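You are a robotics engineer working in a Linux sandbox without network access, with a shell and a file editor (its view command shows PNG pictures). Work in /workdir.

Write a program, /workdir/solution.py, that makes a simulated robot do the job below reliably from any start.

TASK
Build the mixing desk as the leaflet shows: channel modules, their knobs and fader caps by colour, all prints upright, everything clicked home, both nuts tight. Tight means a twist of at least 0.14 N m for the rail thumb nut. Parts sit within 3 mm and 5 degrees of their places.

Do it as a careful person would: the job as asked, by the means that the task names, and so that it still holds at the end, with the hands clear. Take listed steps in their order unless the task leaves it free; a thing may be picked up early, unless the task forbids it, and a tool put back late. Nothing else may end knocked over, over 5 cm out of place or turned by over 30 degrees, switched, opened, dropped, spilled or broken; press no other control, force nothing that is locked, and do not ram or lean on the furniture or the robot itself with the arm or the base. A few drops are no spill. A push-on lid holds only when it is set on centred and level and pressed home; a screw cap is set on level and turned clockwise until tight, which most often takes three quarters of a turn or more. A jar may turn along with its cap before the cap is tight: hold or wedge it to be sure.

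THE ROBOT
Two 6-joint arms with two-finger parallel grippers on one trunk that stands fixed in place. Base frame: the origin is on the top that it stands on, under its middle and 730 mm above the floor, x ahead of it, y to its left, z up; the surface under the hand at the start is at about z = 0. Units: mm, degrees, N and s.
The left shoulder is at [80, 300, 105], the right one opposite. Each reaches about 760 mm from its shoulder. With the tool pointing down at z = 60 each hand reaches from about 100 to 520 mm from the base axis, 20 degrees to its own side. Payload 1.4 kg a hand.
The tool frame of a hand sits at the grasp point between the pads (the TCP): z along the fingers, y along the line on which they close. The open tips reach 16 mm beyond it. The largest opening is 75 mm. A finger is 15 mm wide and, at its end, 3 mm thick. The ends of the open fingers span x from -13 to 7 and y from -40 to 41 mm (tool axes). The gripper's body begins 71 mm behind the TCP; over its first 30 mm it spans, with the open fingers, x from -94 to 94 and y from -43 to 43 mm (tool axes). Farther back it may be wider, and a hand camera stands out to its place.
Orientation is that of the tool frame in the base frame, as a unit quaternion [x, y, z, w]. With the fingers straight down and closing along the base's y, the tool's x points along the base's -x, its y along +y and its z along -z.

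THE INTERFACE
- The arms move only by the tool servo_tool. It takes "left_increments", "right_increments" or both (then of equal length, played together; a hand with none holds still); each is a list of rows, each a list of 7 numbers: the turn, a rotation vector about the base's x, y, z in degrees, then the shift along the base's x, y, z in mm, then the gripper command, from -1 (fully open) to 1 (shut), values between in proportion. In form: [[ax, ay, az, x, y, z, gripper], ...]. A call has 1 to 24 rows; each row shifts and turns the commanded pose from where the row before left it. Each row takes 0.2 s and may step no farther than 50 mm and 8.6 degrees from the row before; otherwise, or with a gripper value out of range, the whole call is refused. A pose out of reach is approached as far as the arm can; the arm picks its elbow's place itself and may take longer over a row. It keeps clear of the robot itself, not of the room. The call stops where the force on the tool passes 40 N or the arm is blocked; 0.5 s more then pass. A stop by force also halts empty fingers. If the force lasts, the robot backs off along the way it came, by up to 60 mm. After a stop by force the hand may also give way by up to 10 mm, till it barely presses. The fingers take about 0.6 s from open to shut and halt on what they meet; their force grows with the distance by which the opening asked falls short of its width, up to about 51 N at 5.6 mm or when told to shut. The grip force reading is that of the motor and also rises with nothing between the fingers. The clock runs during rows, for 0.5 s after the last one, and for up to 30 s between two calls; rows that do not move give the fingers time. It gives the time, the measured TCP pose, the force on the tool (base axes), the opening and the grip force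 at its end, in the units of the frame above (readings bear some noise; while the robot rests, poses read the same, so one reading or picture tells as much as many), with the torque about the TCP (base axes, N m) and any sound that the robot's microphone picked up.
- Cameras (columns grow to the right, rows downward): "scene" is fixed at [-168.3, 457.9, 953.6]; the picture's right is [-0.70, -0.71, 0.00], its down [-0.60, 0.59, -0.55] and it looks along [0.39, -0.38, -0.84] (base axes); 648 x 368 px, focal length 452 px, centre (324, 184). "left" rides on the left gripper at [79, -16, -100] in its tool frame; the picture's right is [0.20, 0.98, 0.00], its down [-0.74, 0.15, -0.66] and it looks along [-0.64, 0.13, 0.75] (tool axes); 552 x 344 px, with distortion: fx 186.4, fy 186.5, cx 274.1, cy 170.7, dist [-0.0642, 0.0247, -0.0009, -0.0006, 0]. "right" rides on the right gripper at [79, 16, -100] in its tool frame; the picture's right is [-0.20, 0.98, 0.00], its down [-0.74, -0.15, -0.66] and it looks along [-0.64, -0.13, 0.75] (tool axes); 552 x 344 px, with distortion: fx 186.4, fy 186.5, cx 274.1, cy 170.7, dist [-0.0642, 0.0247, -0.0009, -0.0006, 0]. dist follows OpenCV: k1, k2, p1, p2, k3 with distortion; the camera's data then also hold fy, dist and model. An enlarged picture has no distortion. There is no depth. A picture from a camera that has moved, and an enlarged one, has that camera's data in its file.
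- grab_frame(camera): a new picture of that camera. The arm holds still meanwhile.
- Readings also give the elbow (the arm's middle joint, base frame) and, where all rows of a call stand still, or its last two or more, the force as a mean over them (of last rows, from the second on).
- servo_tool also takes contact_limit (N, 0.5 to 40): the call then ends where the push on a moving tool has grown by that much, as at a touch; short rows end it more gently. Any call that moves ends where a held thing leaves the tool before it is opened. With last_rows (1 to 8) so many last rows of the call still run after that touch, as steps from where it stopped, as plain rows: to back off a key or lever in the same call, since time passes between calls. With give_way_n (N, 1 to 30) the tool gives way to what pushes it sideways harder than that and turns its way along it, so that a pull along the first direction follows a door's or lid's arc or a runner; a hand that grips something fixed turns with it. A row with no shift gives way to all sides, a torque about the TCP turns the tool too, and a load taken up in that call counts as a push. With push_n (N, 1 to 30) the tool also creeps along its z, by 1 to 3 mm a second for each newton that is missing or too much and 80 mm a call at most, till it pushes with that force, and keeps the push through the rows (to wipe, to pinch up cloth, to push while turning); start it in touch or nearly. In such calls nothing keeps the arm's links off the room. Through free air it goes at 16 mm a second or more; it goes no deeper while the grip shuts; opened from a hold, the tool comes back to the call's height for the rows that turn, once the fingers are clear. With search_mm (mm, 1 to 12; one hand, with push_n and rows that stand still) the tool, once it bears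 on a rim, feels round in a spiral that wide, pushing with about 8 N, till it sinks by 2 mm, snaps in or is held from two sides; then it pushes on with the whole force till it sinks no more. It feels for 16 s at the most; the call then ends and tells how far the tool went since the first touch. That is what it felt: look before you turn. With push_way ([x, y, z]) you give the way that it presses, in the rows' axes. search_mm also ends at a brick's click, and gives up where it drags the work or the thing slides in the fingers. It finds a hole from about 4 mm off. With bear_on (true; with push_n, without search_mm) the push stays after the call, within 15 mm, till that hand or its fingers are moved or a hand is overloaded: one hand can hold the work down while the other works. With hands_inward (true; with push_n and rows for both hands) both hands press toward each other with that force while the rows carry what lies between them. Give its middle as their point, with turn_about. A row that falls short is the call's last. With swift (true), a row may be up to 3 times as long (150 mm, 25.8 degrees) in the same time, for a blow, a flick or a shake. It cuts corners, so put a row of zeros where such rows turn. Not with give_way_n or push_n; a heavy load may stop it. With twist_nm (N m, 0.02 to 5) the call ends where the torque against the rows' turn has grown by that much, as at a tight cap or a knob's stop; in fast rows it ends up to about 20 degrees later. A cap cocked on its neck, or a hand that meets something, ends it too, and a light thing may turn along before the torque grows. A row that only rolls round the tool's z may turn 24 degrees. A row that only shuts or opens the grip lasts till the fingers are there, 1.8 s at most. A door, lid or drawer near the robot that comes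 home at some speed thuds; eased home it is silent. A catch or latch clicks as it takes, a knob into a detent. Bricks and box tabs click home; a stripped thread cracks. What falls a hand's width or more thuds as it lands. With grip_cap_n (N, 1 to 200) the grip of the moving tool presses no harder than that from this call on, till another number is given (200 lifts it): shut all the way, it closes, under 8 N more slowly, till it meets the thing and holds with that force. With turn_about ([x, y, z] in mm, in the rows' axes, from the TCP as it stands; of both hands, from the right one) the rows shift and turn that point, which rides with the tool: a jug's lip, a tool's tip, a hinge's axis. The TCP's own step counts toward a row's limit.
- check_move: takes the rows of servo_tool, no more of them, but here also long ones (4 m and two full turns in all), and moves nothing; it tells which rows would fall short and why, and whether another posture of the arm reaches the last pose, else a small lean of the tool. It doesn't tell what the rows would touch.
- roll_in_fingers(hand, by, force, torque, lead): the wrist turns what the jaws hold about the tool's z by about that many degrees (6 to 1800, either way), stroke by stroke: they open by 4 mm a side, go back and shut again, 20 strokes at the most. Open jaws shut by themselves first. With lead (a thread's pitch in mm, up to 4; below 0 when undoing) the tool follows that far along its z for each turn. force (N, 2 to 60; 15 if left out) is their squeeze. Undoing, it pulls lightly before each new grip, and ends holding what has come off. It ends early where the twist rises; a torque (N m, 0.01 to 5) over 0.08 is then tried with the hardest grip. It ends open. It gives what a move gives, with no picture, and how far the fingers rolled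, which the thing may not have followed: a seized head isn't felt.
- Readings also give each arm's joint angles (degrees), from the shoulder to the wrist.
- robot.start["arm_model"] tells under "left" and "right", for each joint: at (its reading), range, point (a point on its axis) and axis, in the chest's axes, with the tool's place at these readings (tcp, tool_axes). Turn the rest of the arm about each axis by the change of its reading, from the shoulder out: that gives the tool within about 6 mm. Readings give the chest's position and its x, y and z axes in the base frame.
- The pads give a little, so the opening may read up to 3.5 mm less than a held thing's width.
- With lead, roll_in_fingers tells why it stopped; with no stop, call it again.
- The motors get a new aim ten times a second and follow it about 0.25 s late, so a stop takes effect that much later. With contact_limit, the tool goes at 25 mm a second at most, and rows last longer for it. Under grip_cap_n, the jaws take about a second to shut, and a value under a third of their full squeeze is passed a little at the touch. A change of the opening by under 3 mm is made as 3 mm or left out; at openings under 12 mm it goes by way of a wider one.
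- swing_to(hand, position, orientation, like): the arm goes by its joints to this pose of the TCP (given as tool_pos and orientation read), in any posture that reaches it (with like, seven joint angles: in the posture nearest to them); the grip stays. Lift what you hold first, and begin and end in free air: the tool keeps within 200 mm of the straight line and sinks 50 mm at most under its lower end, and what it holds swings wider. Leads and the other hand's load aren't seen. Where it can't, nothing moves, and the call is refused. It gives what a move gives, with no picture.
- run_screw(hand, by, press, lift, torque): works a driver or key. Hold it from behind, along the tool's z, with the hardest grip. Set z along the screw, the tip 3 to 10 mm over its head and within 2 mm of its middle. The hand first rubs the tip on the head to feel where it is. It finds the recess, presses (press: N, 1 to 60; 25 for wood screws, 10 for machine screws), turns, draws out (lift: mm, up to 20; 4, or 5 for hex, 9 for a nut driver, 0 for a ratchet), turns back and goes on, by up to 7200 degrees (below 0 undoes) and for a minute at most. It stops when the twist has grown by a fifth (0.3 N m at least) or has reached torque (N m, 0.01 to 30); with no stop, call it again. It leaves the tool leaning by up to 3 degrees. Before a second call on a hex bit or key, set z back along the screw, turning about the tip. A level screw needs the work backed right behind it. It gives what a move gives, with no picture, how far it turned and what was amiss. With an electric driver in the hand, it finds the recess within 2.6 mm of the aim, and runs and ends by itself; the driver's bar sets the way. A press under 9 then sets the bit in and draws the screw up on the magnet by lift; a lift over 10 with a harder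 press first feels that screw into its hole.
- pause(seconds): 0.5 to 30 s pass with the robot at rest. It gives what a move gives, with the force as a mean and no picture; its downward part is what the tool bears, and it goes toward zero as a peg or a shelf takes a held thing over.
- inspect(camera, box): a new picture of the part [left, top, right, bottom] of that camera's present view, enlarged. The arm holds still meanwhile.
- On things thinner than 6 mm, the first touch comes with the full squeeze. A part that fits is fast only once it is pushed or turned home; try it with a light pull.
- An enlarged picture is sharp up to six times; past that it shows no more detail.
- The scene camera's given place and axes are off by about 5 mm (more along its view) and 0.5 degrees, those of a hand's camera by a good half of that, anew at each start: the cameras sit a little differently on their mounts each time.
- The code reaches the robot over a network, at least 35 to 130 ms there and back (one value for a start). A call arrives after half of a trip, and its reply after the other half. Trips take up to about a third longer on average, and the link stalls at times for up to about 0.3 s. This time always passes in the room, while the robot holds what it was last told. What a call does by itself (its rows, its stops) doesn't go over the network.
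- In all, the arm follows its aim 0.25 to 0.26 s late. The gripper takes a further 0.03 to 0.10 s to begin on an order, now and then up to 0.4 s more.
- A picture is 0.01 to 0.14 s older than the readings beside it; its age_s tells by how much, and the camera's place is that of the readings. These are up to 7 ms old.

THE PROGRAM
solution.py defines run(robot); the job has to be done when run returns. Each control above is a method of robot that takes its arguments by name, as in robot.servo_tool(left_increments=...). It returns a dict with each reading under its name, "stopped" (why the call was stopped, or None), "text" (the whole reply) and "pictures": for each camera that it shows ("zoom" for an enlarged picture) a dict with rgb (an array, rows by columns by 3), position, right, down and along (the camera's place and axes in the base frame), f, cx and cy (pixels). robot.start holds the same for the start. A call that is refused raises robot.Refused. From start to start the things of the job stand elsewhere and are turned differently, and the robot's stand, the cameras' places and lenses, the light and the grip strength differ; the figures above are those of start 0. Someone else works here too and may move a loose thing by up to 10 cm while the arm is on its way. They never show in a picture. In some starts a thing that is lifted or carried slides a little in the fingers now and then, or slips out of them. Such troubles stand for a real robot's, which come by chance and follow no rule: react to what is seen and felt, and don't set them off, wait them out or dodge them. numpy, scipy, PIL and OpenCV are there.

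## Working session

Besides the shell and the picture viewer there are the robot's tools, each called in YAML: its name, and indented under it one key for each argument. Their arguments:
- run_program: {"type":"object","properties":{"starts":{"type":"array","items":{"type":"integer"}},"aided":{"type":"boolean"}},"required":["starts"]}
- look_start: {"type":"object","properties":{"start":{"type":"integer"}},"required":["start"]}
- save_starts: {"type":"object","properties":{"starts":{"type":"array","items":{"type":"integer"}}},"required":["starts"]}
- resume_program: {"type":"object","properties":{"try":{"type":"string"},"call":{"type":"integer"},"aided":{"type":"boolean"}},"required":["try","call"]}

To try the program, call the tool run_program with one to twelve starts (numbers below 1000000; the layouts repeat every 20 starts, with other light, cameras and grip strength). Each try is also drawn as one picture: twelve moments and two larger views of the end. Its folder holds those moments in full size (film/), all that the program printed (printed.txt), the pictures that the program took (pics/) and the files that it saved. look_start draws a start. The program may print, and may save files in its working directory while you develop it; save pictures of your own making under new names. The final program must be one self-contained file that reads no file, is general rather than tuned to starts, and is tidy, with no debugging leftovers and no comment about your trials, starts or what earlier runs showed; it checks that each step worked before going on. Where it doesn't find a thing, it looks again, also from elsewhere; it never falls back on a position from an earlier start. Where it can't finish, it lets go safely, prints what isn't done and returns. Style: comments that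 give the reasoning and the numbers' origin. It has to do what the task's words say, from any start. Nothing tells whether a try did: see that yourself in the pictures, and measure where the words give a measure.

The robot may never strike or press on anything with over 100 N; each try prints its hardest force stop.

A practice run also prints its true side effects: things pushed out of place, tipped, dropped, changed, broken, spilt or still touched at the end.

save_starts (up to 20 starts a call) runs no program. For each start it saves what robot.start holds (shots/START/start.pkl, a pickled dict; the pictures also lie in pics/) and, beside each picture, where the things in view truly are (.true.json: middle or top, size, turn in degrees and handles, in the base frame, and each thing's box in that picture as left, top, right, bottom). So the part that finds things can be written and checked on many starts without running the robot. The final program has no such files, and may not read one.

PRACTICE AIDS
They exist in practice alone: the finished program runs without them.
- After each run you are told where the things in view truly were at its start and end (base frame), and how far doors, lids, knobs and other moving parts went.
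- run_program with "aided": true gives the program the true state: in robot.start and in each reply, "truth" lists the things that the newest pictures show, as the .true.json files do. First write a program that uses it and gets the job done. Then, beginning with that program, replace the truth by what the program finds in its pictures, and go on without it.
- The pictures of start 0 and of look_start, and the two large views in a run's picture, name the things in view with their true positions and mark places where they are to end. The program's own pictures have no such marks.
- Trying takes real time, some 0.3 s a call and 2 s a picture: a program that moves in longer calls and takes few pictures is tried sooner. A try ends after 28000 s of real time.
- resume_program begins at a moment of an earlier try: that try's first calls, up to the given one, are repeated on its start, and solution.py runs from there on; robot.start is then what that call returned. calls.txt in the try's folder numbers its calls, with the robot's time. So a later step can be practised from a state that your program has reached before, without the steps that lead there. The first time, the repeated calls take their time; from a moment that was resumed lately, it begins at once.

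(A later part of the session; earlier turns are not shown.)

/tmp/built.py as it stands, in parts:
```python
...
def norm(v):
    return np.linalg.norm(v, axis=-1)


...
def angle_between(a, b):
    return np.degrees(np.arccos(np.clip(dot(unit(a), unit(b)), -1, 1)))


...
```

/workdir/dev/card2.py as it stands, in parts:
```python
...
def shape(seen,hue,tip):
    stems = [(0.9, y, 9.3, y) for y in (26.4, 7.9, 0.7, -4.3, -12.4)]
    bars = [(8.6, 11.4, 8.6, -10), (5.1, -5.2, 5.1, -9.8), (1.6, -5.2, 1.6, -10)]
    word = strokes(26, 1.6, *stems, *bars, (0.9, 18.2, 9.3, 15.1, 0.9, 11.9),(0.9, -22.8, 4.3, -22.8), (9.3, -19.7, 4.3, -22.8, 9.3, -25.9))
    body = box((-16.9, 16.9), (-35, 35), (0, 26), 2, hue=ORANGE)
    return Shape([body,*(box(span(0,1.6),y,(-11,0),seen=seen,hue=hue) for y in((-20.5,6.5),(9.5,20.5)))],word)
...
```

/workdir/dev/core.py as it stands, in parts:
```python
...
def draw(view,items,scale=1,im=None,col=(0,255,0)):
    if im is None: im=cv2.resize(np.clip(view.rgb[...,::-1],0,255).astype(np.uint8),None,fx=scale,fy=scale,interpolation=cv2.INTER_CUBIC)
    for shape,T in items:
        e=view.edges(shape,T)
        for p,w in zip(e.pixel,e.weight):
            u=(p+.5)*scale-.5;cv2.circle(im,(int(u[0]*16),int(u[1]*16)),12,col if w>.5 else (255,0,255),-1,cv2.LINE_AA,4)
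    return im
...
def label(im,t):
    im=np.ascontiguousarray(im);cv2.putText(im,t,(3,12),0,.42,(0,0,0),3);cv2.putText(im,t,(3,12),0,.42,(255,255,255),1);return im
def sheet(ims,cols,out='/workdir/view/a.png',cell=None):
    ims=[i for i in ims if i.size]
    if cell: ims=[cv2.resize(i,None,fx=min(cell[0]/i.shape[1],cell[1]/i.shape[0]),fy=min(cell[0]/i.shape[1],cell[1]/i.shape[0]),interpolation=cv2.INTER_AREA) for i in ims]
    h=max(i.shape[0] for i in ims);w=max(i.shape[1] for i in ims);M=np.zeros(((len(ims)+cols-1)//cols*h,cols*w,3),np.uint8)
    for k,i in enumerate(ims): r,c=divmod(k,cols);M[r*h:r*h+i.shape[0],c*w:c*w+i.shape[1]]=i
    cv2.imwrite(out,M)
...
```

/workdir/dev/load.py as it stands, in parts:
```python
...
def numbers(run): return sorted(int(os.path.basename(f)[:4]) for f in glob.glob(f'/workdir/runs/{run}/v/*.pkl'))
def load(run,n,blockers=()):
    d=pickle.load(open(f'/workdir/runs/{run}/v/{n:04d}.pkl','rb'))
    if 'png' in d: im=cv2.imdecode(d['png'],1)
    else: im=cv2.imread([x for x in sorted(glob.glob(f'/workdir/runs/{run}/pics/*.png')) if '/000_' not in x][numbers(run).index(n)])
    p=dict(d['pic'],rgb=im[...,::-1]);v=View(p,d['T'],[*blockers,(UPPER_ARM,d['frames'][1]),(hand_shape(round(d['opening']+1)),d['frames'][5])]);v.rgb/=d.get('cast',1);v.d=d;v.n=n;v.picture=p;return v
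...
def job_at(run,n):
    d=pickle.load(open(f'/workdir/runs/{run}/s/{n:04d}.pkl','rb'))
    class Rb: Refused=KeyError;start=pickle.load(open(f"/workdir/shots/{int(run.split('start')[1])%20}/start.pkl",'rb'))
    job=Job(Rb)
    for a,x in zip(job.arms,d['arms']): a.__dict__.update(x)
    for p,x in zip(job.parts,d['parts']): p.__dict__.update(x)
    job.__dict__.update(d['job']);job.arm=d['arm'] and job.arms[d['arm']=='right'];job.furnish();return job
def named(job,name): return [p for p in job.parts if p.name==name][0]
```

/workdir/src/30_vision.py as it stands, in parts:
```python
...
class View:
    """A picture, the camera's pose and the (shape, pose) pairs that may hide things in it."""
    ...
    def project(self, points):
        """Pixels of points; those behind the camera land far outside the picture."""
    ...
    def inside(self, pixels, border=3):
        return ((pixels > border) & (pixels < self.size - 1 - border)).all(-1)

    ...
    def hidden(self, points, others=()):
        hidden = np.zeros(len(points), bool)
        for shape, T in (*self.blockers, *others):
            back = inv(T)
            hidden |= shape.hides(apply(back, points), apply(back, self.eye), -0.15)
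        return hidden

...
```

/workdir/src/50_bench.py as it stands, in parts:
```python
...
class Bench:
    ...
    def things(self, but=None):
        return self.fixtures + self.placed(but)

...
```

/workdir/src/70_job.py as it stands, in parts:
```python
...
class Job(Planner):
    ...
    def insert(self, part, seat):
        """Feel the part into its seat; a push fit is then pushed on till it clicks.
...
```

```bash
cd /workdir; cat dev/core.py | head -60; for x in "110 1012" "110 1457" "116 1648" "117 1175" "117 1613" "118 1080"; do set -- $x; echo == $x; grep -A9 "c$2\] DROP" runs/038_start$1/log.txt | cut -c1-170; done
```

```text
import glob,pickle,time,sys,json,os
for f in sorted(glob.glob('/workdir/src/*.py')): exec(compile(open(f).read(),f,'exec'))
np.set_printoptions(suppress=True,linewidth=200,precision=2)
cv2.setNumThreads(1)
def draw(view,items,scale=1,im=None,col=(0,255,0)):
    if im is None: im=cv2.resize(np.clip(view.rgb[...,::-1],0,255).astype(np.uint8),None,fx=scale,fy=scale,interpolation=cv2.INTER_CUBIC)
    for shape,T in items:
        e=view.edges(shape,T)
        for p,w in zip(e.pixel,e.weight):
            u=(p+.5)*scale-.5;cv2.circle(im,(int(u[0]*16),int(u[1]*16)),12,col if w>.5 else (255,0,255),-1,cv2.LINE_AA,4)
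    return im
def crop(im,view,shape,T,scale,pad=15,size=None):
    uv=view.project(apply(T,shape.corners))*scale;a=np.maximum(uv.min(0)-pad,0).astype(int);b=np.minimum(uv.max(0)+pad,im.shape[1::-1]).astype(int)
    return im[a[1]:b[1],a[0]:b[0]]
def label(im,t):
    im=np.ascontiguousarray(im);cv2.putText(im,t,(3,12),0,.42,(0,0,0),3);cv2.putText(im,t,(3,12),0,.42,(255,255,255),1);return im
def sheet(ims,cols,out='/workdir/view/a.png',cell=None):
    ims=[i for i in ims if i.size]
    if cell: ims=[cv2.resize(i,None,fx=min(cell[0]/i.shape[1],cell[1]/i.shape[0]),fy=min(cell[0]/i.shape[1],cell[1]/i.shape[0]),interpolation=cv2.INTER_AREA) for i in ims]
    h=max(i.shape[0] for i in ims);w=max(i.shape[1] for i in ims);M=np.zeros(((len(ims)+cols-1)//cols*h,cols*w,3),np.uint8)
    for k,i in enumerate(ims): r,c=divmod(k,cols);M[r*h:r*h+i.shape[0],c*w:c*w+i.shape[1]]=i
    cv2.imwrite(out,M)
def truth(s):
    out={}
    for f in glob.glob(f'/workdir/shots/{s%20}/pics/*.true.json'):
        for t in json.load(open(f))['things']: out[(t['name'],tuple(t['centre']))]=t
    return list(out.values())
def desk_true(s):
    b=[t for t in truth(s) if t['name']=='blue channel module'][0]['centre'];return at(b[0]-51,b[1]-261,48)
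def pfit(build,P,keys,sets,spread,iters=4,reach=(4,3,2,2),quiet=False):
    """sets: list of [view, T]; fits params and poses"""
    from scipy.spatial import cKDTree
    P=dict(P)
    for it in range(iters):
        S=build(P);dS=[build({**P,k:P[k]+1e-3}) for k in keys];H=np.eye(len(keys))*.05;g=np.zeros(len(keys));sc=[]
        for st in sets:
            v=st[0];f=fit([(S,st[1])],v,spread,rough=it==0);sc.append(f.score)
            e=v.edges(S,f.T)
            if len(e.pixel)<3: continue
            o,c=nearest_edges(v,e,reach[min(it,len(reach)-1)]);loc=apply(inv(f.T),e.points)
            idx=cKDTree(S.points+S.soft[:,None]*S.out).query(loc)[1]
            B=np.stack([dot(((d.points+d.soft[:,None]*d.out-S.points-S.soft[:,None]*S.out)[idx]*1e3)@f.T[:3,:3].T,e.gain) if len(d.points)==len(S.points) else 0*o for d in dS],1)
            A=slopes(e,apply(f.T,S.centre))@spread;r=o;W=e.weight*c/(1+(o/1.5)**2)
            K=np.linalg.solve((A.T*W)@A+np.eye(6)*2,(A.T*W)@np.c_[B,r]);M=np.c_[B,r];N=(M.T*W)@M-((A.T*W)@M).T@K
            H+=N[:-1,:-1];g+=N[:-1,-1];st[1]=f.T
        d=np.linalg.solve(H,g)
        for k,x in zip(keys,d):P[k]+=float(np.clip(x,-1,1))
    sd=np.sqrt(np.diag(np.linalg.inv(H)))
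    if not quiet: print(' '.join(f'{k}={P[k]:.2f}({s:.2f})' for k,s in zip(keys,sd)));print('scores',np.array(sc))
    return P
== 110 1012
[ 3163 c1012] DROP phones knob 7 7 [   4.9 -108.2   43.9]
[ 3166 c1016] PRINT phones knob: it is not between the fingers as it should be
[ 3174 c1022] CHECK desk [0. 0. 0. 0. 0. 0.]
[ 3174 c1023] snapshot 1023 phones knob
[ 3174 c1023] SURVEY 1 phones knob [   7.7 -108.3   32.9]
[ 3846 c1219] PRINT phones knob: it is not to be found
[ 3853 c1222] CHECK desk [0. 0. 0. 0. 0. 0.]
[ 3854 c1223] snapshot 1223 phones knob
[ 3854 c1223] SURVEY 1 phones knob [   7.7 -108.3   32.9]
[ 3865 c1229] study aerial 1229 True [  23.4 -318.5   12.3] tilt 1.3 ev [109.  23.]
== 110 1457
[ 4538 c1457] DROP aerial 25 29 [ 87.9  83.8 100.6]
[ 4546 c1462] PRINT aerial: it is not between the fingers as it should be
[ 4555 c1468] CHECK desk [0. 0. 0. 0. 0. 0.]
[ 4556 c1469] snapshot 1469 aerial
[ 4556 c1469] SURVEY 1 aerial [ 82.1 115.4  58.6]
[ 4747 c1531] study aerial 1531 True [-58.1  39.6  18.8] tilt 80.6 ev [48. 57.]
[ 4756 c1534] study aerial 1534 False [-58.1  39.6  18.8] tilt 80.6 ev [48. 57.]
[ 4898 c1574] study phones knob 1574 True [-83.2 -59.7  29.2] tilt 25.1 ev [25. 22.]
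[ 4967 c1595] study aerial 1595 False [-112.7 -143.5   -6.4] tilt 65.1 ev [0. 0.]
[ 4993 c1604] study aerial 1604 False [ -88.3 -352.2  -46. ] tilt 91.3 ev [0. 0.]
== 116 1648
[ 4647 c1648] DROP master knob 11 11 [ -61.5 -108.8   46.4]
[ 4653 c1652] PRINT master knob: it is not between the fingers as it should be
[ 4662 c1658] CHECK desk [0. 0. 0. 0. 0. 0.]
[ 4663 c1659] snapshot 1659 master knob
[ 4663 c1659] SURVEY 1 master knob [ -62.3 -107.1   36.4]
[ 4731 c1691] study master knob 1691 True [ -57.4 -118.5   28.2] tilt 90.9 ev [21. 16.]
[ 4740 c1694] study master knob 1694 True [ -61.2 -125.    29.7] tilt 88.9 ev [50. 34.]
[ 4744 c1696] study master knob 1696 False [ -61.2 -125.    29.7] tilt 88.9 ev [50. 34.]
[ 4890 c1746] study master knob 1746 True [ 10.8 -92.9  14.1] tilt 29.8 ev [31. 27.]
[ 4892 c1747] study master knob 1747 True [ 10.3 -92.5  14.6] tilt 29.8 ev [61. 44.]
== 117 1175
[ 3334 c1175] DROP phones knob 10 14 [ -13.2 -133.    90.9]
[ 3339 c1180] PRINT phones knob: it is not between the fingers as it should be
[ 3347 c1186] CHECK desk [0. 0. 0. 0. 0. 0.]
[ 3347 c1187] snapshot 1187 phones knob
[ 3347 c1187] SURVEY 1 phones knob [   3.9 -106.3   32. ]
[ 4035 c1383] PRINT phones knob: it is not to be found
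[ 4046 c1386] CHECK desk [0. 0. 0. 0. 0. 0.]
[ 4047 c1387] snapshot 1387 phones knob
[ 4047 c1387] SURVEY 1 phones knob [   3.9 -106.3   32. ]
[ 4061 c1394] study aerial 1394 True [  23.9 -319.8   12.3] tilt 1.4 ev [108.  20.]
== 117 1613
[ 4650 c1613] DROP aerial 19 20 [ 76.1 110.9  86.5]
[ 4657 c1618] PRINT aerial: it is not between the fingers as it should be
[ 4665 c1624] CHECK desk [0. 0. 0. 0. 0. 0.]
[ 4665 c1625] snapshot 1625 aerial
[ 4665 c1625] SURVEY 1 aerial [ 84.8 118.5  59.1]
[ 4713 c1644] study aerial 1644 True [69.1 28.  70.7] tilt 155.6 ev [82. 41.]
[ 4748 c1655] study aerial 1655 False [69.1 28.  70.7] tilt 155.6 ev [82. 41.]
[ 4776 c1663] study aerial 1663 True [-58.9 -39.5  62.2] tilt 59.2 ev [62. 54.]
[ 4798 c1670] study aerial 1670 False [-58.9 -39.5  62.2] tilt 59.2 ev [62. 54.]
[ 4874 c1689] study aerial 1689 False [ 26.  -20.   65.7] tilt 60.8 ev [0. 0.]
== 118 1080
[ 3243 c1080] DROP aerial 9 20 [ 113.1 -108.6  115.5]
[ 3246 c1081] heard: thud
[ 3251 c1085] PRINT aerial: it is not between the fingers as it should be
[ 3259 c1091] CHECK desk [0. 0. 0. 0. 0. 0.]
[ 3260 c1092] snapshot 1092 aerial
[ 3260 c1092] SURVEY 1 aerial [ 83.3 115.   54.9]
[ 3399 c1125] study aerial 1125 True [ 123.4 -114.7   -2.7] tilt 39.3 ev [71. 45.]
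[ 3411 c1129] study aerial 1129 False [ 123.4 -114.7   -2.7] tilt 39.3 ev [71. 45.]
[ 3541 c1156] study aerial 1156 True [ 24.  159.9  19.9] tilt 54.6 ev [57. 11.]
[ 3543 c1157] study aerial 1157 True [ 24.8 160.1  20. ] tilt 54.6 ev [116.  20.]
```

```bash
cd /workdir/dev; cat > /tmp/v1.py <<'E'
from load import *
ims=[]
for s,n in [(110,1022),(110,1468),(116,1658),(117,1186),(117,1624),(118,1091)]:
    run=f'038_start{s}';k=[x for x in numbers(run) if x<=n][-1];v=load(run,k);ims.append(label(draw(v,[],1.25),f'{s} {k}'))
sheet(ims,2)
E
PYTHONPATH=. python /tmp/v1.py
```

```text
Traceback (most recent call last):
  File "/tmp/v1.py", line 1, in <module>
    from load import *
  File "/workdir/dev/load.py", line 1, in <module>
    from core import *
  File "/workdir/dev/core.py", line 2, in <module>
    for f in sorted(glob.glob('/workdir/src/*.py')): exec(compile(open(f).read(),f,'exec'))
                                                     ~~~~^^^^^^^^^^^^^^^^^^^^^^^^^^^^^^^^^^
  File "/workdir/src/10_geometry.py", line 7, in <module>
    import cv2
ModuleNotFoundError: No module named 'cv2'
```

View /workdir/view/a.png

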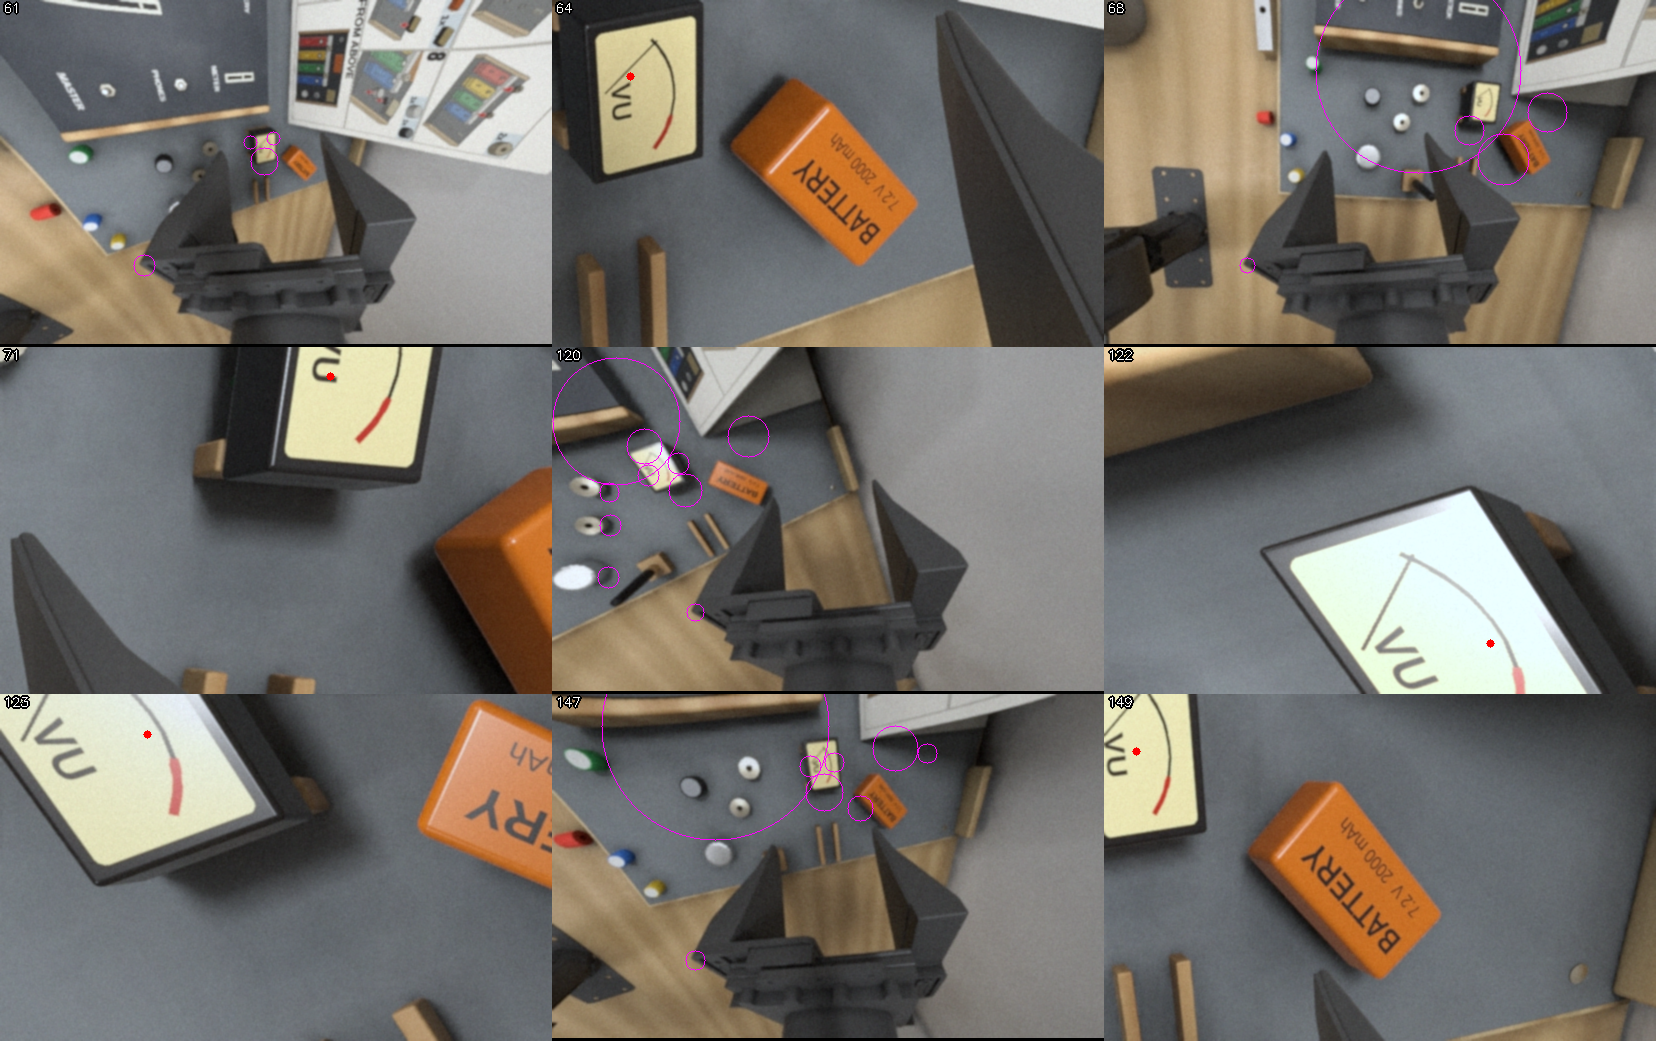

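```bash
cd /workdir/dev; echo $PYTHONPATH; sed -i '1i import sys;sys.path.insert(0,"/workdir/dev")' /tmp/v1.py; python /tmp/v1.py
```

```text
(no output)
```

View /workdir/view/a.png

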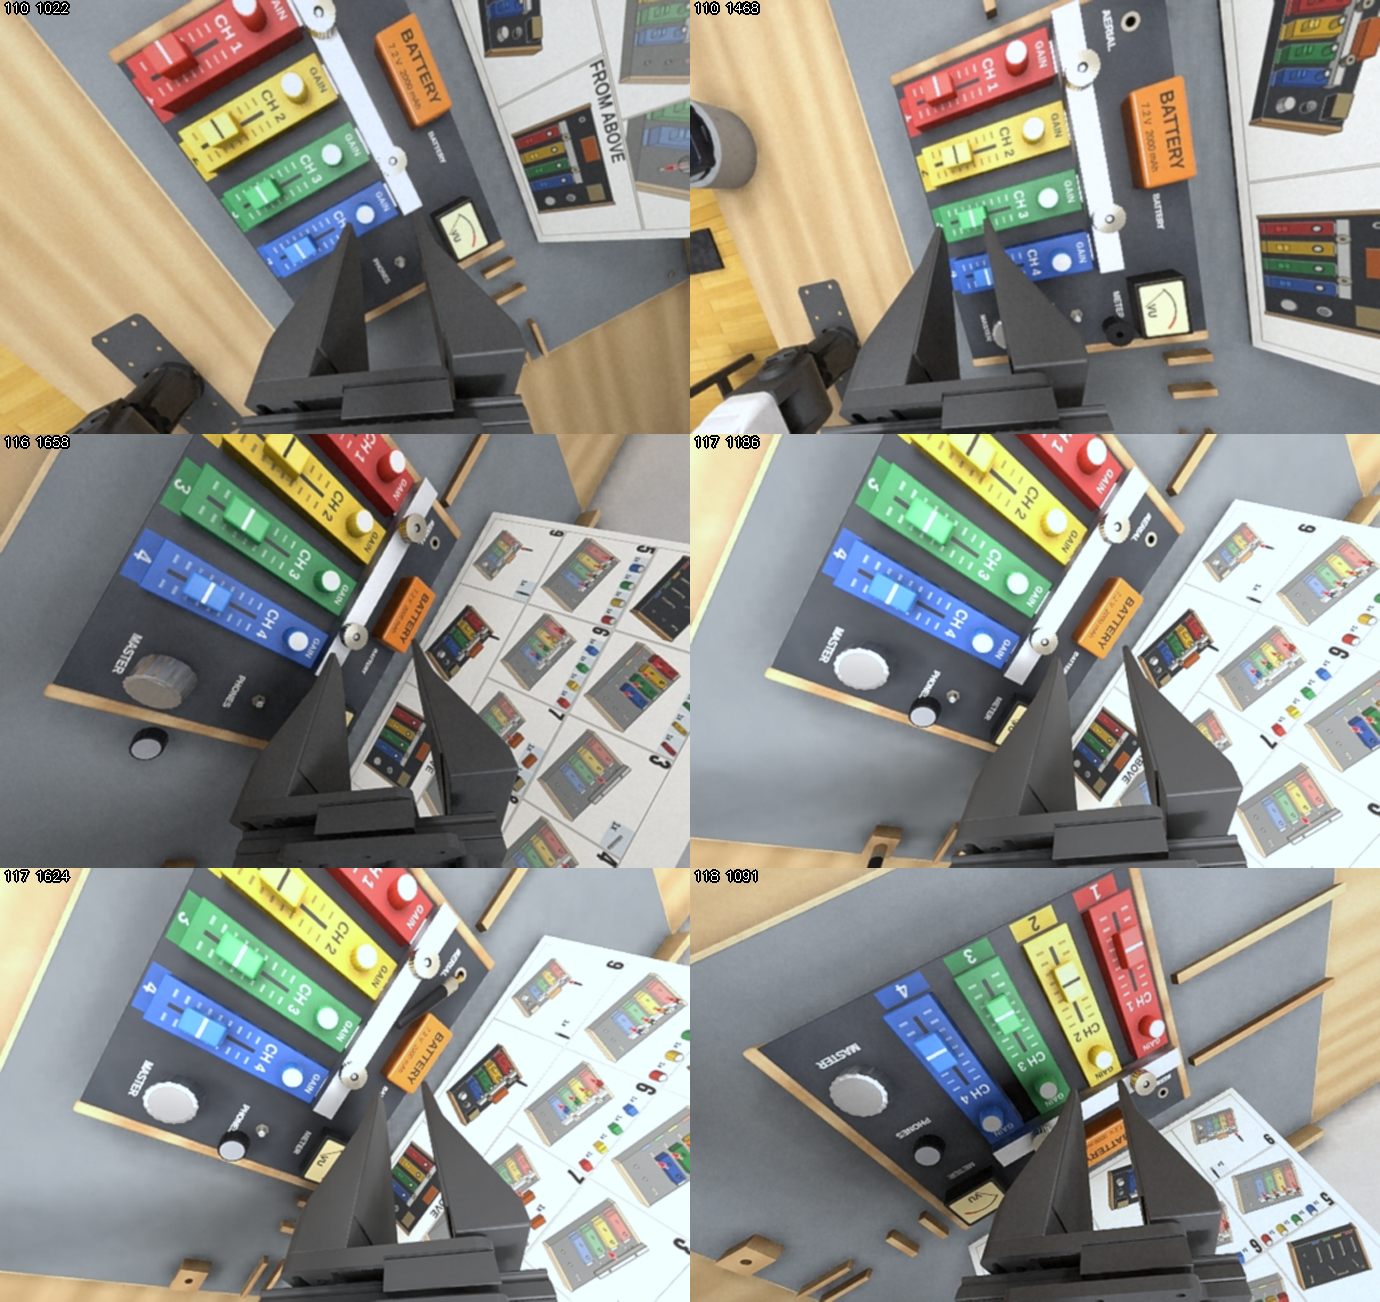

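```bash
cd /workdir; sed -n 140,276p src/30_vision.py; grep -n "def look" -A32 src/40_arm.py; sed -n '/^class Shape/,$p' src/10_geometry.py
```

```text
        rates = np.stack([self.project(points + 0.1 * e) - pixel for e in np.eye(3)], -1) * 10
        tangent = unit(dot(rates, (shape.along[i] @ T[:3, :3].T)[:, None]))
        across = tangent[:, ::-1] * [1, -1]
        gain = (rates * across[..., None]).sum(1)
        sign = np.sign(dot(gain, side))[:, None]
        crease, mark = ~rim[i] & (shape.owner[i] >= 0), shape.owner[i] < 0
        hue = shape.hue[i] * ~crease[:, None]
        # Any step counts where nothing is known about the two sides, and a little otherwise.
        known = (norm(hue) > 0) | (shape.light[i] != 0)
        loose = np.where(known, np.where(mark, 0, 0.25), 1)
        weight = shape.seen[i] * np.where(crease, 0.3, 1)
        if shape.mirrors:
            rise = np.maximum(shape.n1[i] @ T[2, :3], shape.n2[i] @ T[2, :3])
            weight = np.where(mark, weight, np.interp(rise, (0.3, 0.7), (0.2, 1)))
        return Edges(pixel, across * sign, gain * sign, points, hue, shape.light[i], loose, weight,
                     shape.length[i], shape.rough[i] * norm(gain))

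    def responses(self, edges, offsets):
        """How much the picture looks like each edge at the offsets (px) across it."""
        step = offsets[1] - offsets[0]
        pixels = edges.pixel[:, None] + edges.across[:, None] * offsets[:, None]
        beside = edges.across[:, None, ::-1] * [1, -1]
        profile = sum(self.colours(pixels + k * beside) for k in (-1.2, 0, 1.2)) / 3
        change = gaussian_filter1d(profile, 0.7 / step, axis=1, order=1, mode="nearest") / step
        level = gaussian_filter1d(profile.mean(-1), 3 / step, axis=1, mode="nearest") + 20
        light = change.mean(-1)
        # Shade scales a colour; what is left of the change is one of hue.
        tint = change - profile * (light / (profile.mean(-1) + 1))[..., None]
        wanted = -1.5 * dot(tint, edges.hue[:, None]) - light * edges.light[:, None]
        anything = np.sqrt(light ** 2 + 2 * dot(tint, tint))
        return (np.maximum(wanted, 0) + edges.loose[:, None] * anything) / level


def clarity(response):
    return response ** 2 / (response ** 2 + (CLEAR_EDGE / 2) ** 2)


def nearest_edges(view, edges, reach):
    """Offset (px) and clarity of the best edge within reach of each expected one."""
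    offsets = np.arange(-reach - 2, reach + 2.01, 0.5)
    R = view.responses(edges, offsets)
    before, here, after = R[:, :-2], R[:, 1:-1], R[:, 2:]
    peak = (here >= before) & (here > after) & (abs(offsets[1:-1]) <= reach)
    worth = peak * np.sqrt(here) * np.exp(-0.5 * (offsets[1:-1] / reach) ** 2)
    rows, k = np.arange(len(R)), worth.argmax(1)
    a, b, c = before[rows, k], here[rows, k], after[rows, k]
    fine = np.clip(0.25 * (c - a) / (2 * b - a - c + 1e-9), -0.5, 0.5)
    return offsets[k + 1] + fine, clarity(b) * peak[rows, k]


def weakest_side(view, shape, T):
    """The least share of edges met among those that face one way. Furniture offers
    long straight edges, but seldom ones that close all round."""
    edges = view.edges(shape, T)
    met = nearest_edges(view, edges, 2 + round(np.median(edges.rough)))[1]
    facing = np.maximum(edges.across @ circle(1, 0, sides=12)[:, :2].T, 0) ** 6
    length = edges.weight * edges.length
    return (((length * met) @ facing + 2) / (length @ facing + 2)).min()


def slopes(edges, pivot):
    """Pixels by which each edge moves across itself for a unit of each part of a step."""
    return np.c_[np.radians(np.cross(edges.points - pivot, edges.gain)), edges.gain]


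def leeway(turn, shift):
    """Standard deviations of a step, as a matrix that scales six unit variables."""
    return np.diag(np.r_[np.broadcast_to(turn, 3), np.broadcast_to(shift, 3)].astype(float))


def search(view, edges, pivot, spread):
    """The step within the spread that lays most edges on the picture's, and their share.

    Edges are taken to move only across themselves, so one strip of pixels for
    each serves all guesses. The guesses close in on the best in five rounds.
    """
    edges = Edges(*(column[::1 + len(edges.pixel) // 300] for column in edges))
    J = slopes(edges, pivot) @ spread
    sway = np.median(norm(J))
    reach = int(np.clip(3 * sway + 3, 5, 60))
    R = clarity(view.responses(edges, np.arange(-reach, reach + 1.0)))
    best, rows = np.zeros(6), np.arange(len(R))
    for width in (1.2, 0.7, 0.4, 0.2, 0.1):
        slack = max(0.35 * width * sway, 0.6)
        blurred = gaussian_filter1d(maximum_filter1d(R, 1 + 2 * int(slack / 2), axis=1), slack, 1)
        guesses = np.vstack([best, best + width * CHANCE])
        k = np.clip(np.rint(guesses @ J.T).astype(int) + reach, 0, 2 * reach)
        worth = blurred[rows, k] @ edges.weight * np.exp(-0.008 * dot(guesses, guesses))
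        best = guesses[worth.argmax()]
    return best, worth.max() / edges.weight.sum()


def merit(found):
    """Edges met speak for a fit, edges missed against it."""
    return (found.score - 0.35) * found.length


def fit(items, view, spread, pivot=None, rough=True):
    """Move the (shape, pose) pairs as one until their edges lie on the picture's.

    The spread (see leeway) says how far from the given pose the truth may be.
    Returns the first pair's new pose, the share of edges met, their length and,
    for a step about the pivot, the picture's information and the covariance left.
    """
    shape, T = items[0]
    pivot = apply(T, shape.centre) if pivot is None else pivot
    z, result = np.zeros(6), None
    for reach in (None, None, 3, 2, 1.5) if rough else (3, 2, 1.5):
        step = spread @ z
        moved = [(s, nudge(step, pivot) @ P) for s, P in items]
        each = [view.edges(*item, moved[:k] + moved[k + 1:]) for k, item in enumerate(moved)]
        edges = Edges(*(np.concatenate(column) for column in zip(*each)))
        if len(edges.pixel) < 12:
            return Fit(T, 0.0, 0.0, np.zeros((6, 6)), spread @ spread.T)
        if reach is None:
            narrow = 0.4 if z.any() else 1.0
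            z = z + narrow * search(view, edges, pivot + step[3:], narrow * spread)[0]
            continue
        scale = np.maximum(1, edges.rough)
        offset, clear = nearest_edges(view, edges, reach * round(np.median(scale)))
        # A seventh unknown lets the whole be a little larger or smaller than its model.
        G = slopes(edges, pivot + step[3:])
        swell = SIZE_DOUBT * dot(edges.gain, edges.points - pivot - step[3:]) / shape.radius
        J, left = np.c_[G @ spread, swell], offset
        # Neighbouring points share their errors: a picture counts as some 60 at most.
        trust = edges.weight * clear * 60 / (60 + len(G)) / (0.5 * scale) ** 2
        for width in (reach, reach / 2, reach / 3):
            w = trust / (1 + (left / (width * scale)) ** 2)
            doubt = inv((J.T * w) @ J + np.eye(7))
            change = doubt @ (J.T @ (w * offset) - np.r_[z, 0])
            left = offset - J @ change
        z = z + change[:6]
        length = edges.weight * edges.length
        met = length @ (clear * np.exp(-0.5 * (left / scale) ** 2))
        result = Fit(nudge(spread @ z, pivot) @ T, met / length.sum(), length.sum(),
                     (G.T * w) @ G, spread @ doubt[:6, :6] @ spread.T)
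    return result
98:def lookouts():
99-    """Joint angles that hold the hand, pointing more or less down, above all parts."""
100-    low, high = np.array([[-115, -25, 35, 45, -35, -112], [115, 55, 130, 85, 35, 112]])
101-    q = np.random.default_rng(0).uniform(low, high, (60000, 6))
102-    T = chain(q)[5]
103-    return q[(abs(T[:, 2, 3] - 95) < 55) & (T[:, 2, 2] < -0.72) & (norm(T[:, :2, 3]) > 130)][:6000]
104-
105-
106-def camera_pose(picture):
107-    axes = np.c_[picture["right"], picture["down"], picture["along"]]
108-    return at(picture["position"]) @ nudge(np.r_[rotvec(axes), 0, 0, 0])
109-
110-
111-class Arm:
112-    """One arm: its readings, its calibration against the desk and its moves.
113-
114-    Joint angles are always readings or commands; poses are always true ones.
115-    """
116-
117-    def __init__(self, robot, name):
118-        self.robot, self.name, self.sign = robot, name, 1 if name == "left" else -1
119-        self.foot = self.stand = at(60, 300 * self.sign, 105)
120-        self.errors, self.doubt, self.sightings = np.zeros(24), np.diag(ERRORS), []
121-        # What the last picture of the desk says is still amiss just where the hand is.
122-        self.shift, self.clicks = HERE, 0
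123-        self.note(robot.start)
124-        self.aim, self.span, self.load = self.q, WIDEST, np.zeros((0, 4))
125-        self.lens, self.cast = robot.start["pictures"][name], np.ones(3)
126-        self.mount = inv(self.foot @ chain(self.q)[5]) @ camera_pose(self.lens)
127-
128-    def note(self, reply):
129-        def reading(what):
130-            return np.array(reply[f"{self.name}_{what}"], float)
--
213:    def look(self, blockers, point=None, radius=0.0):
214-        """The whole view, or as large a one as shows a ball about the point."""
215-        T = self.camera(self.q)
216-        frames = self.frames(self.q)
217-        blockers = [*blockers, (UPPER_ARM, frames[1]),
218-                    (hand_shape(round(self.opening + 1)), frames[5])]
219-        view = View(self.lens, T)
220-        half = view.size / 2
221-        zoom = 1 if point is None else half[1] * norm(point - view.eye) / view.focal[1] / radius
222-        if zoom < 1.1:
223-            picture = self.ask(self.robot.grab_frame, camera=self.name)["pictures"][self.name]
224-        else:
225-            half = half / min(zoom, 6)
226-            middle = np.clip(view.project(point), half, view.size - half)
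227-            window = np.r_[middle - half, middle + half].tolist()
228-            picture = self.ask(self.robot.inspect, camera=self.name, box=window)["pictures"]["zoom"]
229-        view = View(picture, T, blockers)
230-        view.rgb /= self.cast
231-        return view
232-
233-    # Moves
234-
235-    def clearance(self, room, q, hand):
236-        """The least gap between the room and the forearm or the balls that ride on the tool,
237-        or between those and the upper arm."""
238-        frames = self.frames(q)
239-        elbow, wrist, knuckle = (place(F) for F in frames[1:4])
240-        links = np.concatenate([np.linspace(elbow, wrist, 7, axis=-2),
241-                                np.linspace(wrist, knuckle, 3, axis=-2)], -2)
242-        points = np.concatenate([apply(frames[5], hand[:, :3]), links], -2)
243-        own = apply(inv(frames[1]) @ frames[5], hand[:, :3])
244-        own[..., 2] -= np.clip(own[..., 2], -264, 0)
245-        return np.minimum(room.gaps(points, np.r_[hand[:, 3], np.full(10, 42)]).min(-1),
class Shape:
    """Solids and marks, with points spread along all their edges.

    mirrors: whether its flanks mirror the table, so that only its top shows well.
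    """

    def __init__(self, solids, marks=(), pitch=2.0, mirrors=False, centre=None):
        self.solids, self.marks, self.mirrors = solids, marks, mirrors
        rows = []

        def spread_along(a, b, *features):
            count = max(1, round(norm(b - a) / pitch))
            for t in (np.arange(count) + 0.5) / count:
                rows.append((a + t * (b - a), unit(b - a), norm(b - a) / count, *features))

        for index, s in enumerate(solids):
            for a, b, n1, n2, sharp in s.edges():
                spread_along(a, b, n1, n2, unit(n1 + n2), sharp and s.soft < 1, s.hue, 0,
                             s.soft, s.seen, s.rough, index)
        for mark in marks:
            ring = np.array(mark.outline, float)
            face = unit(np.cross(ring[1] - ring[0], ring[2] - ring[1]))
            for a, b in zip(ring, np.roll(ring, -1, 0)):
                spread_along(a, b, face, face, unit(np.cross(b - a, face)), True, mark.hue,
                             mark.light, 0, mark.seen, ROUGH, -1)
        (self.points, self.along, self.length, self.n1, self.n2, self.out, self.sharp, self.hue,
         self.light, self.soft, self.seen, self.rough, self.owner) = map(np.array, zip(*rows))
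        self.corners = np.vstack([s.corners for s in solids])
        self.balls = np.array([[*s.centre, s.radius] for s in solids])
        self.centre = solids[0].centre if centre is None else centre
        self.radius = max(norm(s.corners - self.centre).max() + s.soft for s in solids)

    def hides(self, points, eye, margin, owner=-1):
        """Which points it hides from the eye; a solid does not hide its own edges."""
        hidden = np.zeros(len(points), bool)
        to_solids = self.balls[:, :3] - eye
        passes = (dot(to_solids, to_solids) - (unit(points - eye) @ to_solids.T) ** 2
                  < (self.balls[:, 3] + abs(margin)) ** 2)
        for index in np.flatnonzero(passes.any(0)):
            near = passes[:, index] & ~hidden & (owner != index)
            hidden[near] = self.solids[index].hides(points[near], eye, margin)
        return hidden

    def gaps(self, points):
        return np.min([s.gaps(points) for s in self.solids], 0)
```

```bash
mkdir -p /tmp/w; cat > /tmp/w/cases.py <<'E'
import sys;sys.path.insert(0,"/workdir/dev")
from load import *
# run, snapshot after the drop, part, true middle, last call
CASES=[(109,274,'left nut',(58,-83,8),560),(116,402,'left nut',(93,-63,8),700),(113,608,'red knob',(19,87,9),1200),(108,1231,'meter',(85,-121,15),1400),
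(102,2071,'yellow knob',(-73,35,9),2200),(110,1012,'phones knob',(36,-122,9),1420),(117,1175,'phones knob',(-8,-124,9),1590),(117,1613,'aerial',(58,68,18),1850),
(116,1648,'master knob',(-61,-107,14),1900),(109,1663,'red fader cap',(-64,113,30),1830),(113,1407,'red fader cap',(-63,113,30),1750),(108,1079,'blue fader cap',(-62,-43,30),1150),(102,364,'left nut',(38,87,42),470),(105,303,'left nut',(38,87,42),400),
(103,359,'left nut',(64,-30,8),430),(110,516,'red knob',(93,-97,9),580),(118,613,'green knob',(9,1,29),700),(119,1308,'yellow knob',(-49,55,29),1380),(119,344,'left nut',(98,-29,10),380),(104,814,'green fader cap',(-58,84,29),860),(108,792,'yellow fader cap',(-79,87,23),840)]
def setup(c):
    s,n,name,mid,last=c;run=f'038_start{s}'
    snap=min(int(os.path.basename(f)[:4]) for f in glob.glob(f'/workdir/runs/{run}/s/*.pkl') if int(os.path.basename(f)[:4])>n)
    job=job_at(run,snap);p=named(job,name);p.T=None
    return run,job,p,np.array(mid,float),[k for k in numbers(run) if n<k<=last]
def views(c,wide,count=3):
    run,job,p,mid,ns=setup(c);out=[]
    for k in ns:
        d=pickle.load(open(f'/workdir/runs/{run}/v/{k:04d}.pkl','rb'))
        if (d['pic']['f']<200)!=wide: continue
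        v=View(dict(d['pic'],rgb=np.zeros((344,552,3),np.uint8)),d['T'])
        if not v.inside(v.project(mid+p.shape.radius*np.array([X,Y,-X,-Y]))).all() or norm(v.eye-mid)>380: continue
        v=load(run,k,job.things())
        if v.hidden(mid[None]+10*Z)[0]: continue
        out.append((angle_between(v.eye-mid,Z)/30+norm(v.eye-mid)/100,k,v))
    return job,p,mid,[v for _,_,v in sorted(out,key=lambda o:o[:2])[:count]]
if __name__=='__main__':
    ims=[]
    for c in CASES:
        job,p,mid,W=views(c,True,9);_,_,_,Zs=views(c,False,9);print(c,'last',p.last_seen.round(),[v.n for v in W],[v.n for v in Zs])
        for v in W[:1]+Zs[:1]:
            u=v.project(mid);r=45*v.focal[0]/norm(v.eye-mid);im=cv2.getRectSubPix(draw(v,[]),(int(2*r),int(2*r)),tuple(u));ims.append(label(cv2.resize(im,(180,180),interpolation=cv2.INTER_CUBIC),f'{c[0]} {v.n} {c[2]}'))
    sheet(ims,8)
E
cd /tmp/w; time python cases.py
```

```text
(109, 274, 'left nut', (58, -83, 8), 560) last [37. 87. 61.] [290, 398, 347, 297, 313, 352, 480] [285]
(116, 402, 'left nut', (93, -63, 8), 700) last [35. 89. 63.] [416, 429, 449, 497, 473] [454, 693]
(113, 608, 'red knob', (19, 87, 9), 1200) last [  4. 110.  52.] [891, 633, 912, 1036, 948, 990, 895, 668, 959] [613, 913, 888, 1037, 1042, 949, 940, 915, 951]
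(108, 1231, 'meter', (85, -121, 15), 1400) last [  72. -101.   34.] [1245, 1334, 1379, 1261, 1322] [1236]
(102, 2071, 'yellow knob', (-73, 35, 9), 2200) last [-1. 58. 50.] [2089, 2091, 2097, 2085] [2076, 2098, 2110, 2116, 2082]
(110, 1012, 'phones knob', (36, -122, 9), 1420) last [   8. -108.   33.] [1034, 1225, 1072, 1278, 1244, 1128, 1112] [1016, 1075, 1222]
(117, 1175, 'phones knob', (-8, -124, 9), 1590) last [   4. -106.   32.] [1453, 1203, 1389, 1402, 1258, 1189, 1413, 1226, 1462] [1180, 1456, 1230, 1235, 1386, 1186]
(117, 1613, 'aerial', (58, 68, 18), 1850) last [ 85. 118.  59.] [1629, 1674, 1639, 1832, 1687, 1657, 1849] [1676, 1624, 1644, 1823, 1690]
(116, 1648, 'master knob', (-61, -107, 14), 1900) last [ -62. -107.   36.] [1864, 1676, 1661, 1732, 1874, 1883, 1683, 1664, 1689] [1658, 1690, 1691, 1715, 1694, 1696]
(109, 1663, 'red fader cap', (-64, 113, 30), 1830) last [-66. 116.  50.] [1676, 1755, 1700, 1771, 1678, 1687, 1795] [1761, 1704, 1797]
(113, 1407, 'red fader cap', (-63, 113, 30), 1750) last [-65. 114.  44.] [1585, 1580, 1510, 1591, 1614, 1462, 1428, 1604, 1629] [1577, 1595, 1600, 1601, 1417, 1642, 1627]
(108, 1079, 'blue fader cap', (-62, -43, 30), 1150) last [-63. -44.  54.] [1113, 1093, 1101, 1126, 1123, 1142] [1090]
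(102, 364, 'left nut', (38, 87, 42), 470) last [38. 85. 60.] [455, 377, 387, 441, 401, 384, 425] [458, 392, 393, 394, 445, 452]
(105, 303, 'left nut', (38, 87, 42), 400) last [38. 89. 68.] [354, 331, 316] [335, 337, 313, 307]
(103, 359, 'left nut', (64, -30, 8), 430) last [38. 88. 64.] [385, 373, 430, 383, 380] [391, 392, 370]
(110, 516, 'red knob', (93, -97, 9), 580) last [ -4. 115.  52.] [539, 541] []
(118, 613, 'green knob', (9, 1, 29), 700) last [-2.  9. 53.] [698, 626, 628, 646, 671] [617, 623, 651, 647]
(119, 1308, 'yellow knob', (-49, 55, 29), 1380) last [-6. 61. 50.] [1372, 1336, 1325, 1328, 1346] [1312, 1318]
(119, 344, 'left nut', (98, -29, 10), 380) last [32. 89. 57.] [358, 373] [379]
(104, 814, 'green fader cap', (-58, 84, 29), 860) last [-62.  10.  50.] [838, 834, 830, 847, 852] [845, 840, 825, 859, 850, 854]
(108, 792, 'yellow fader cap', (-79, 87, 23), 840) last [-66.  66.  48.] [807, 813] [796, 815, 802]
real	0m14.597s
user	0m13.991s
sys	0m0.542s
```

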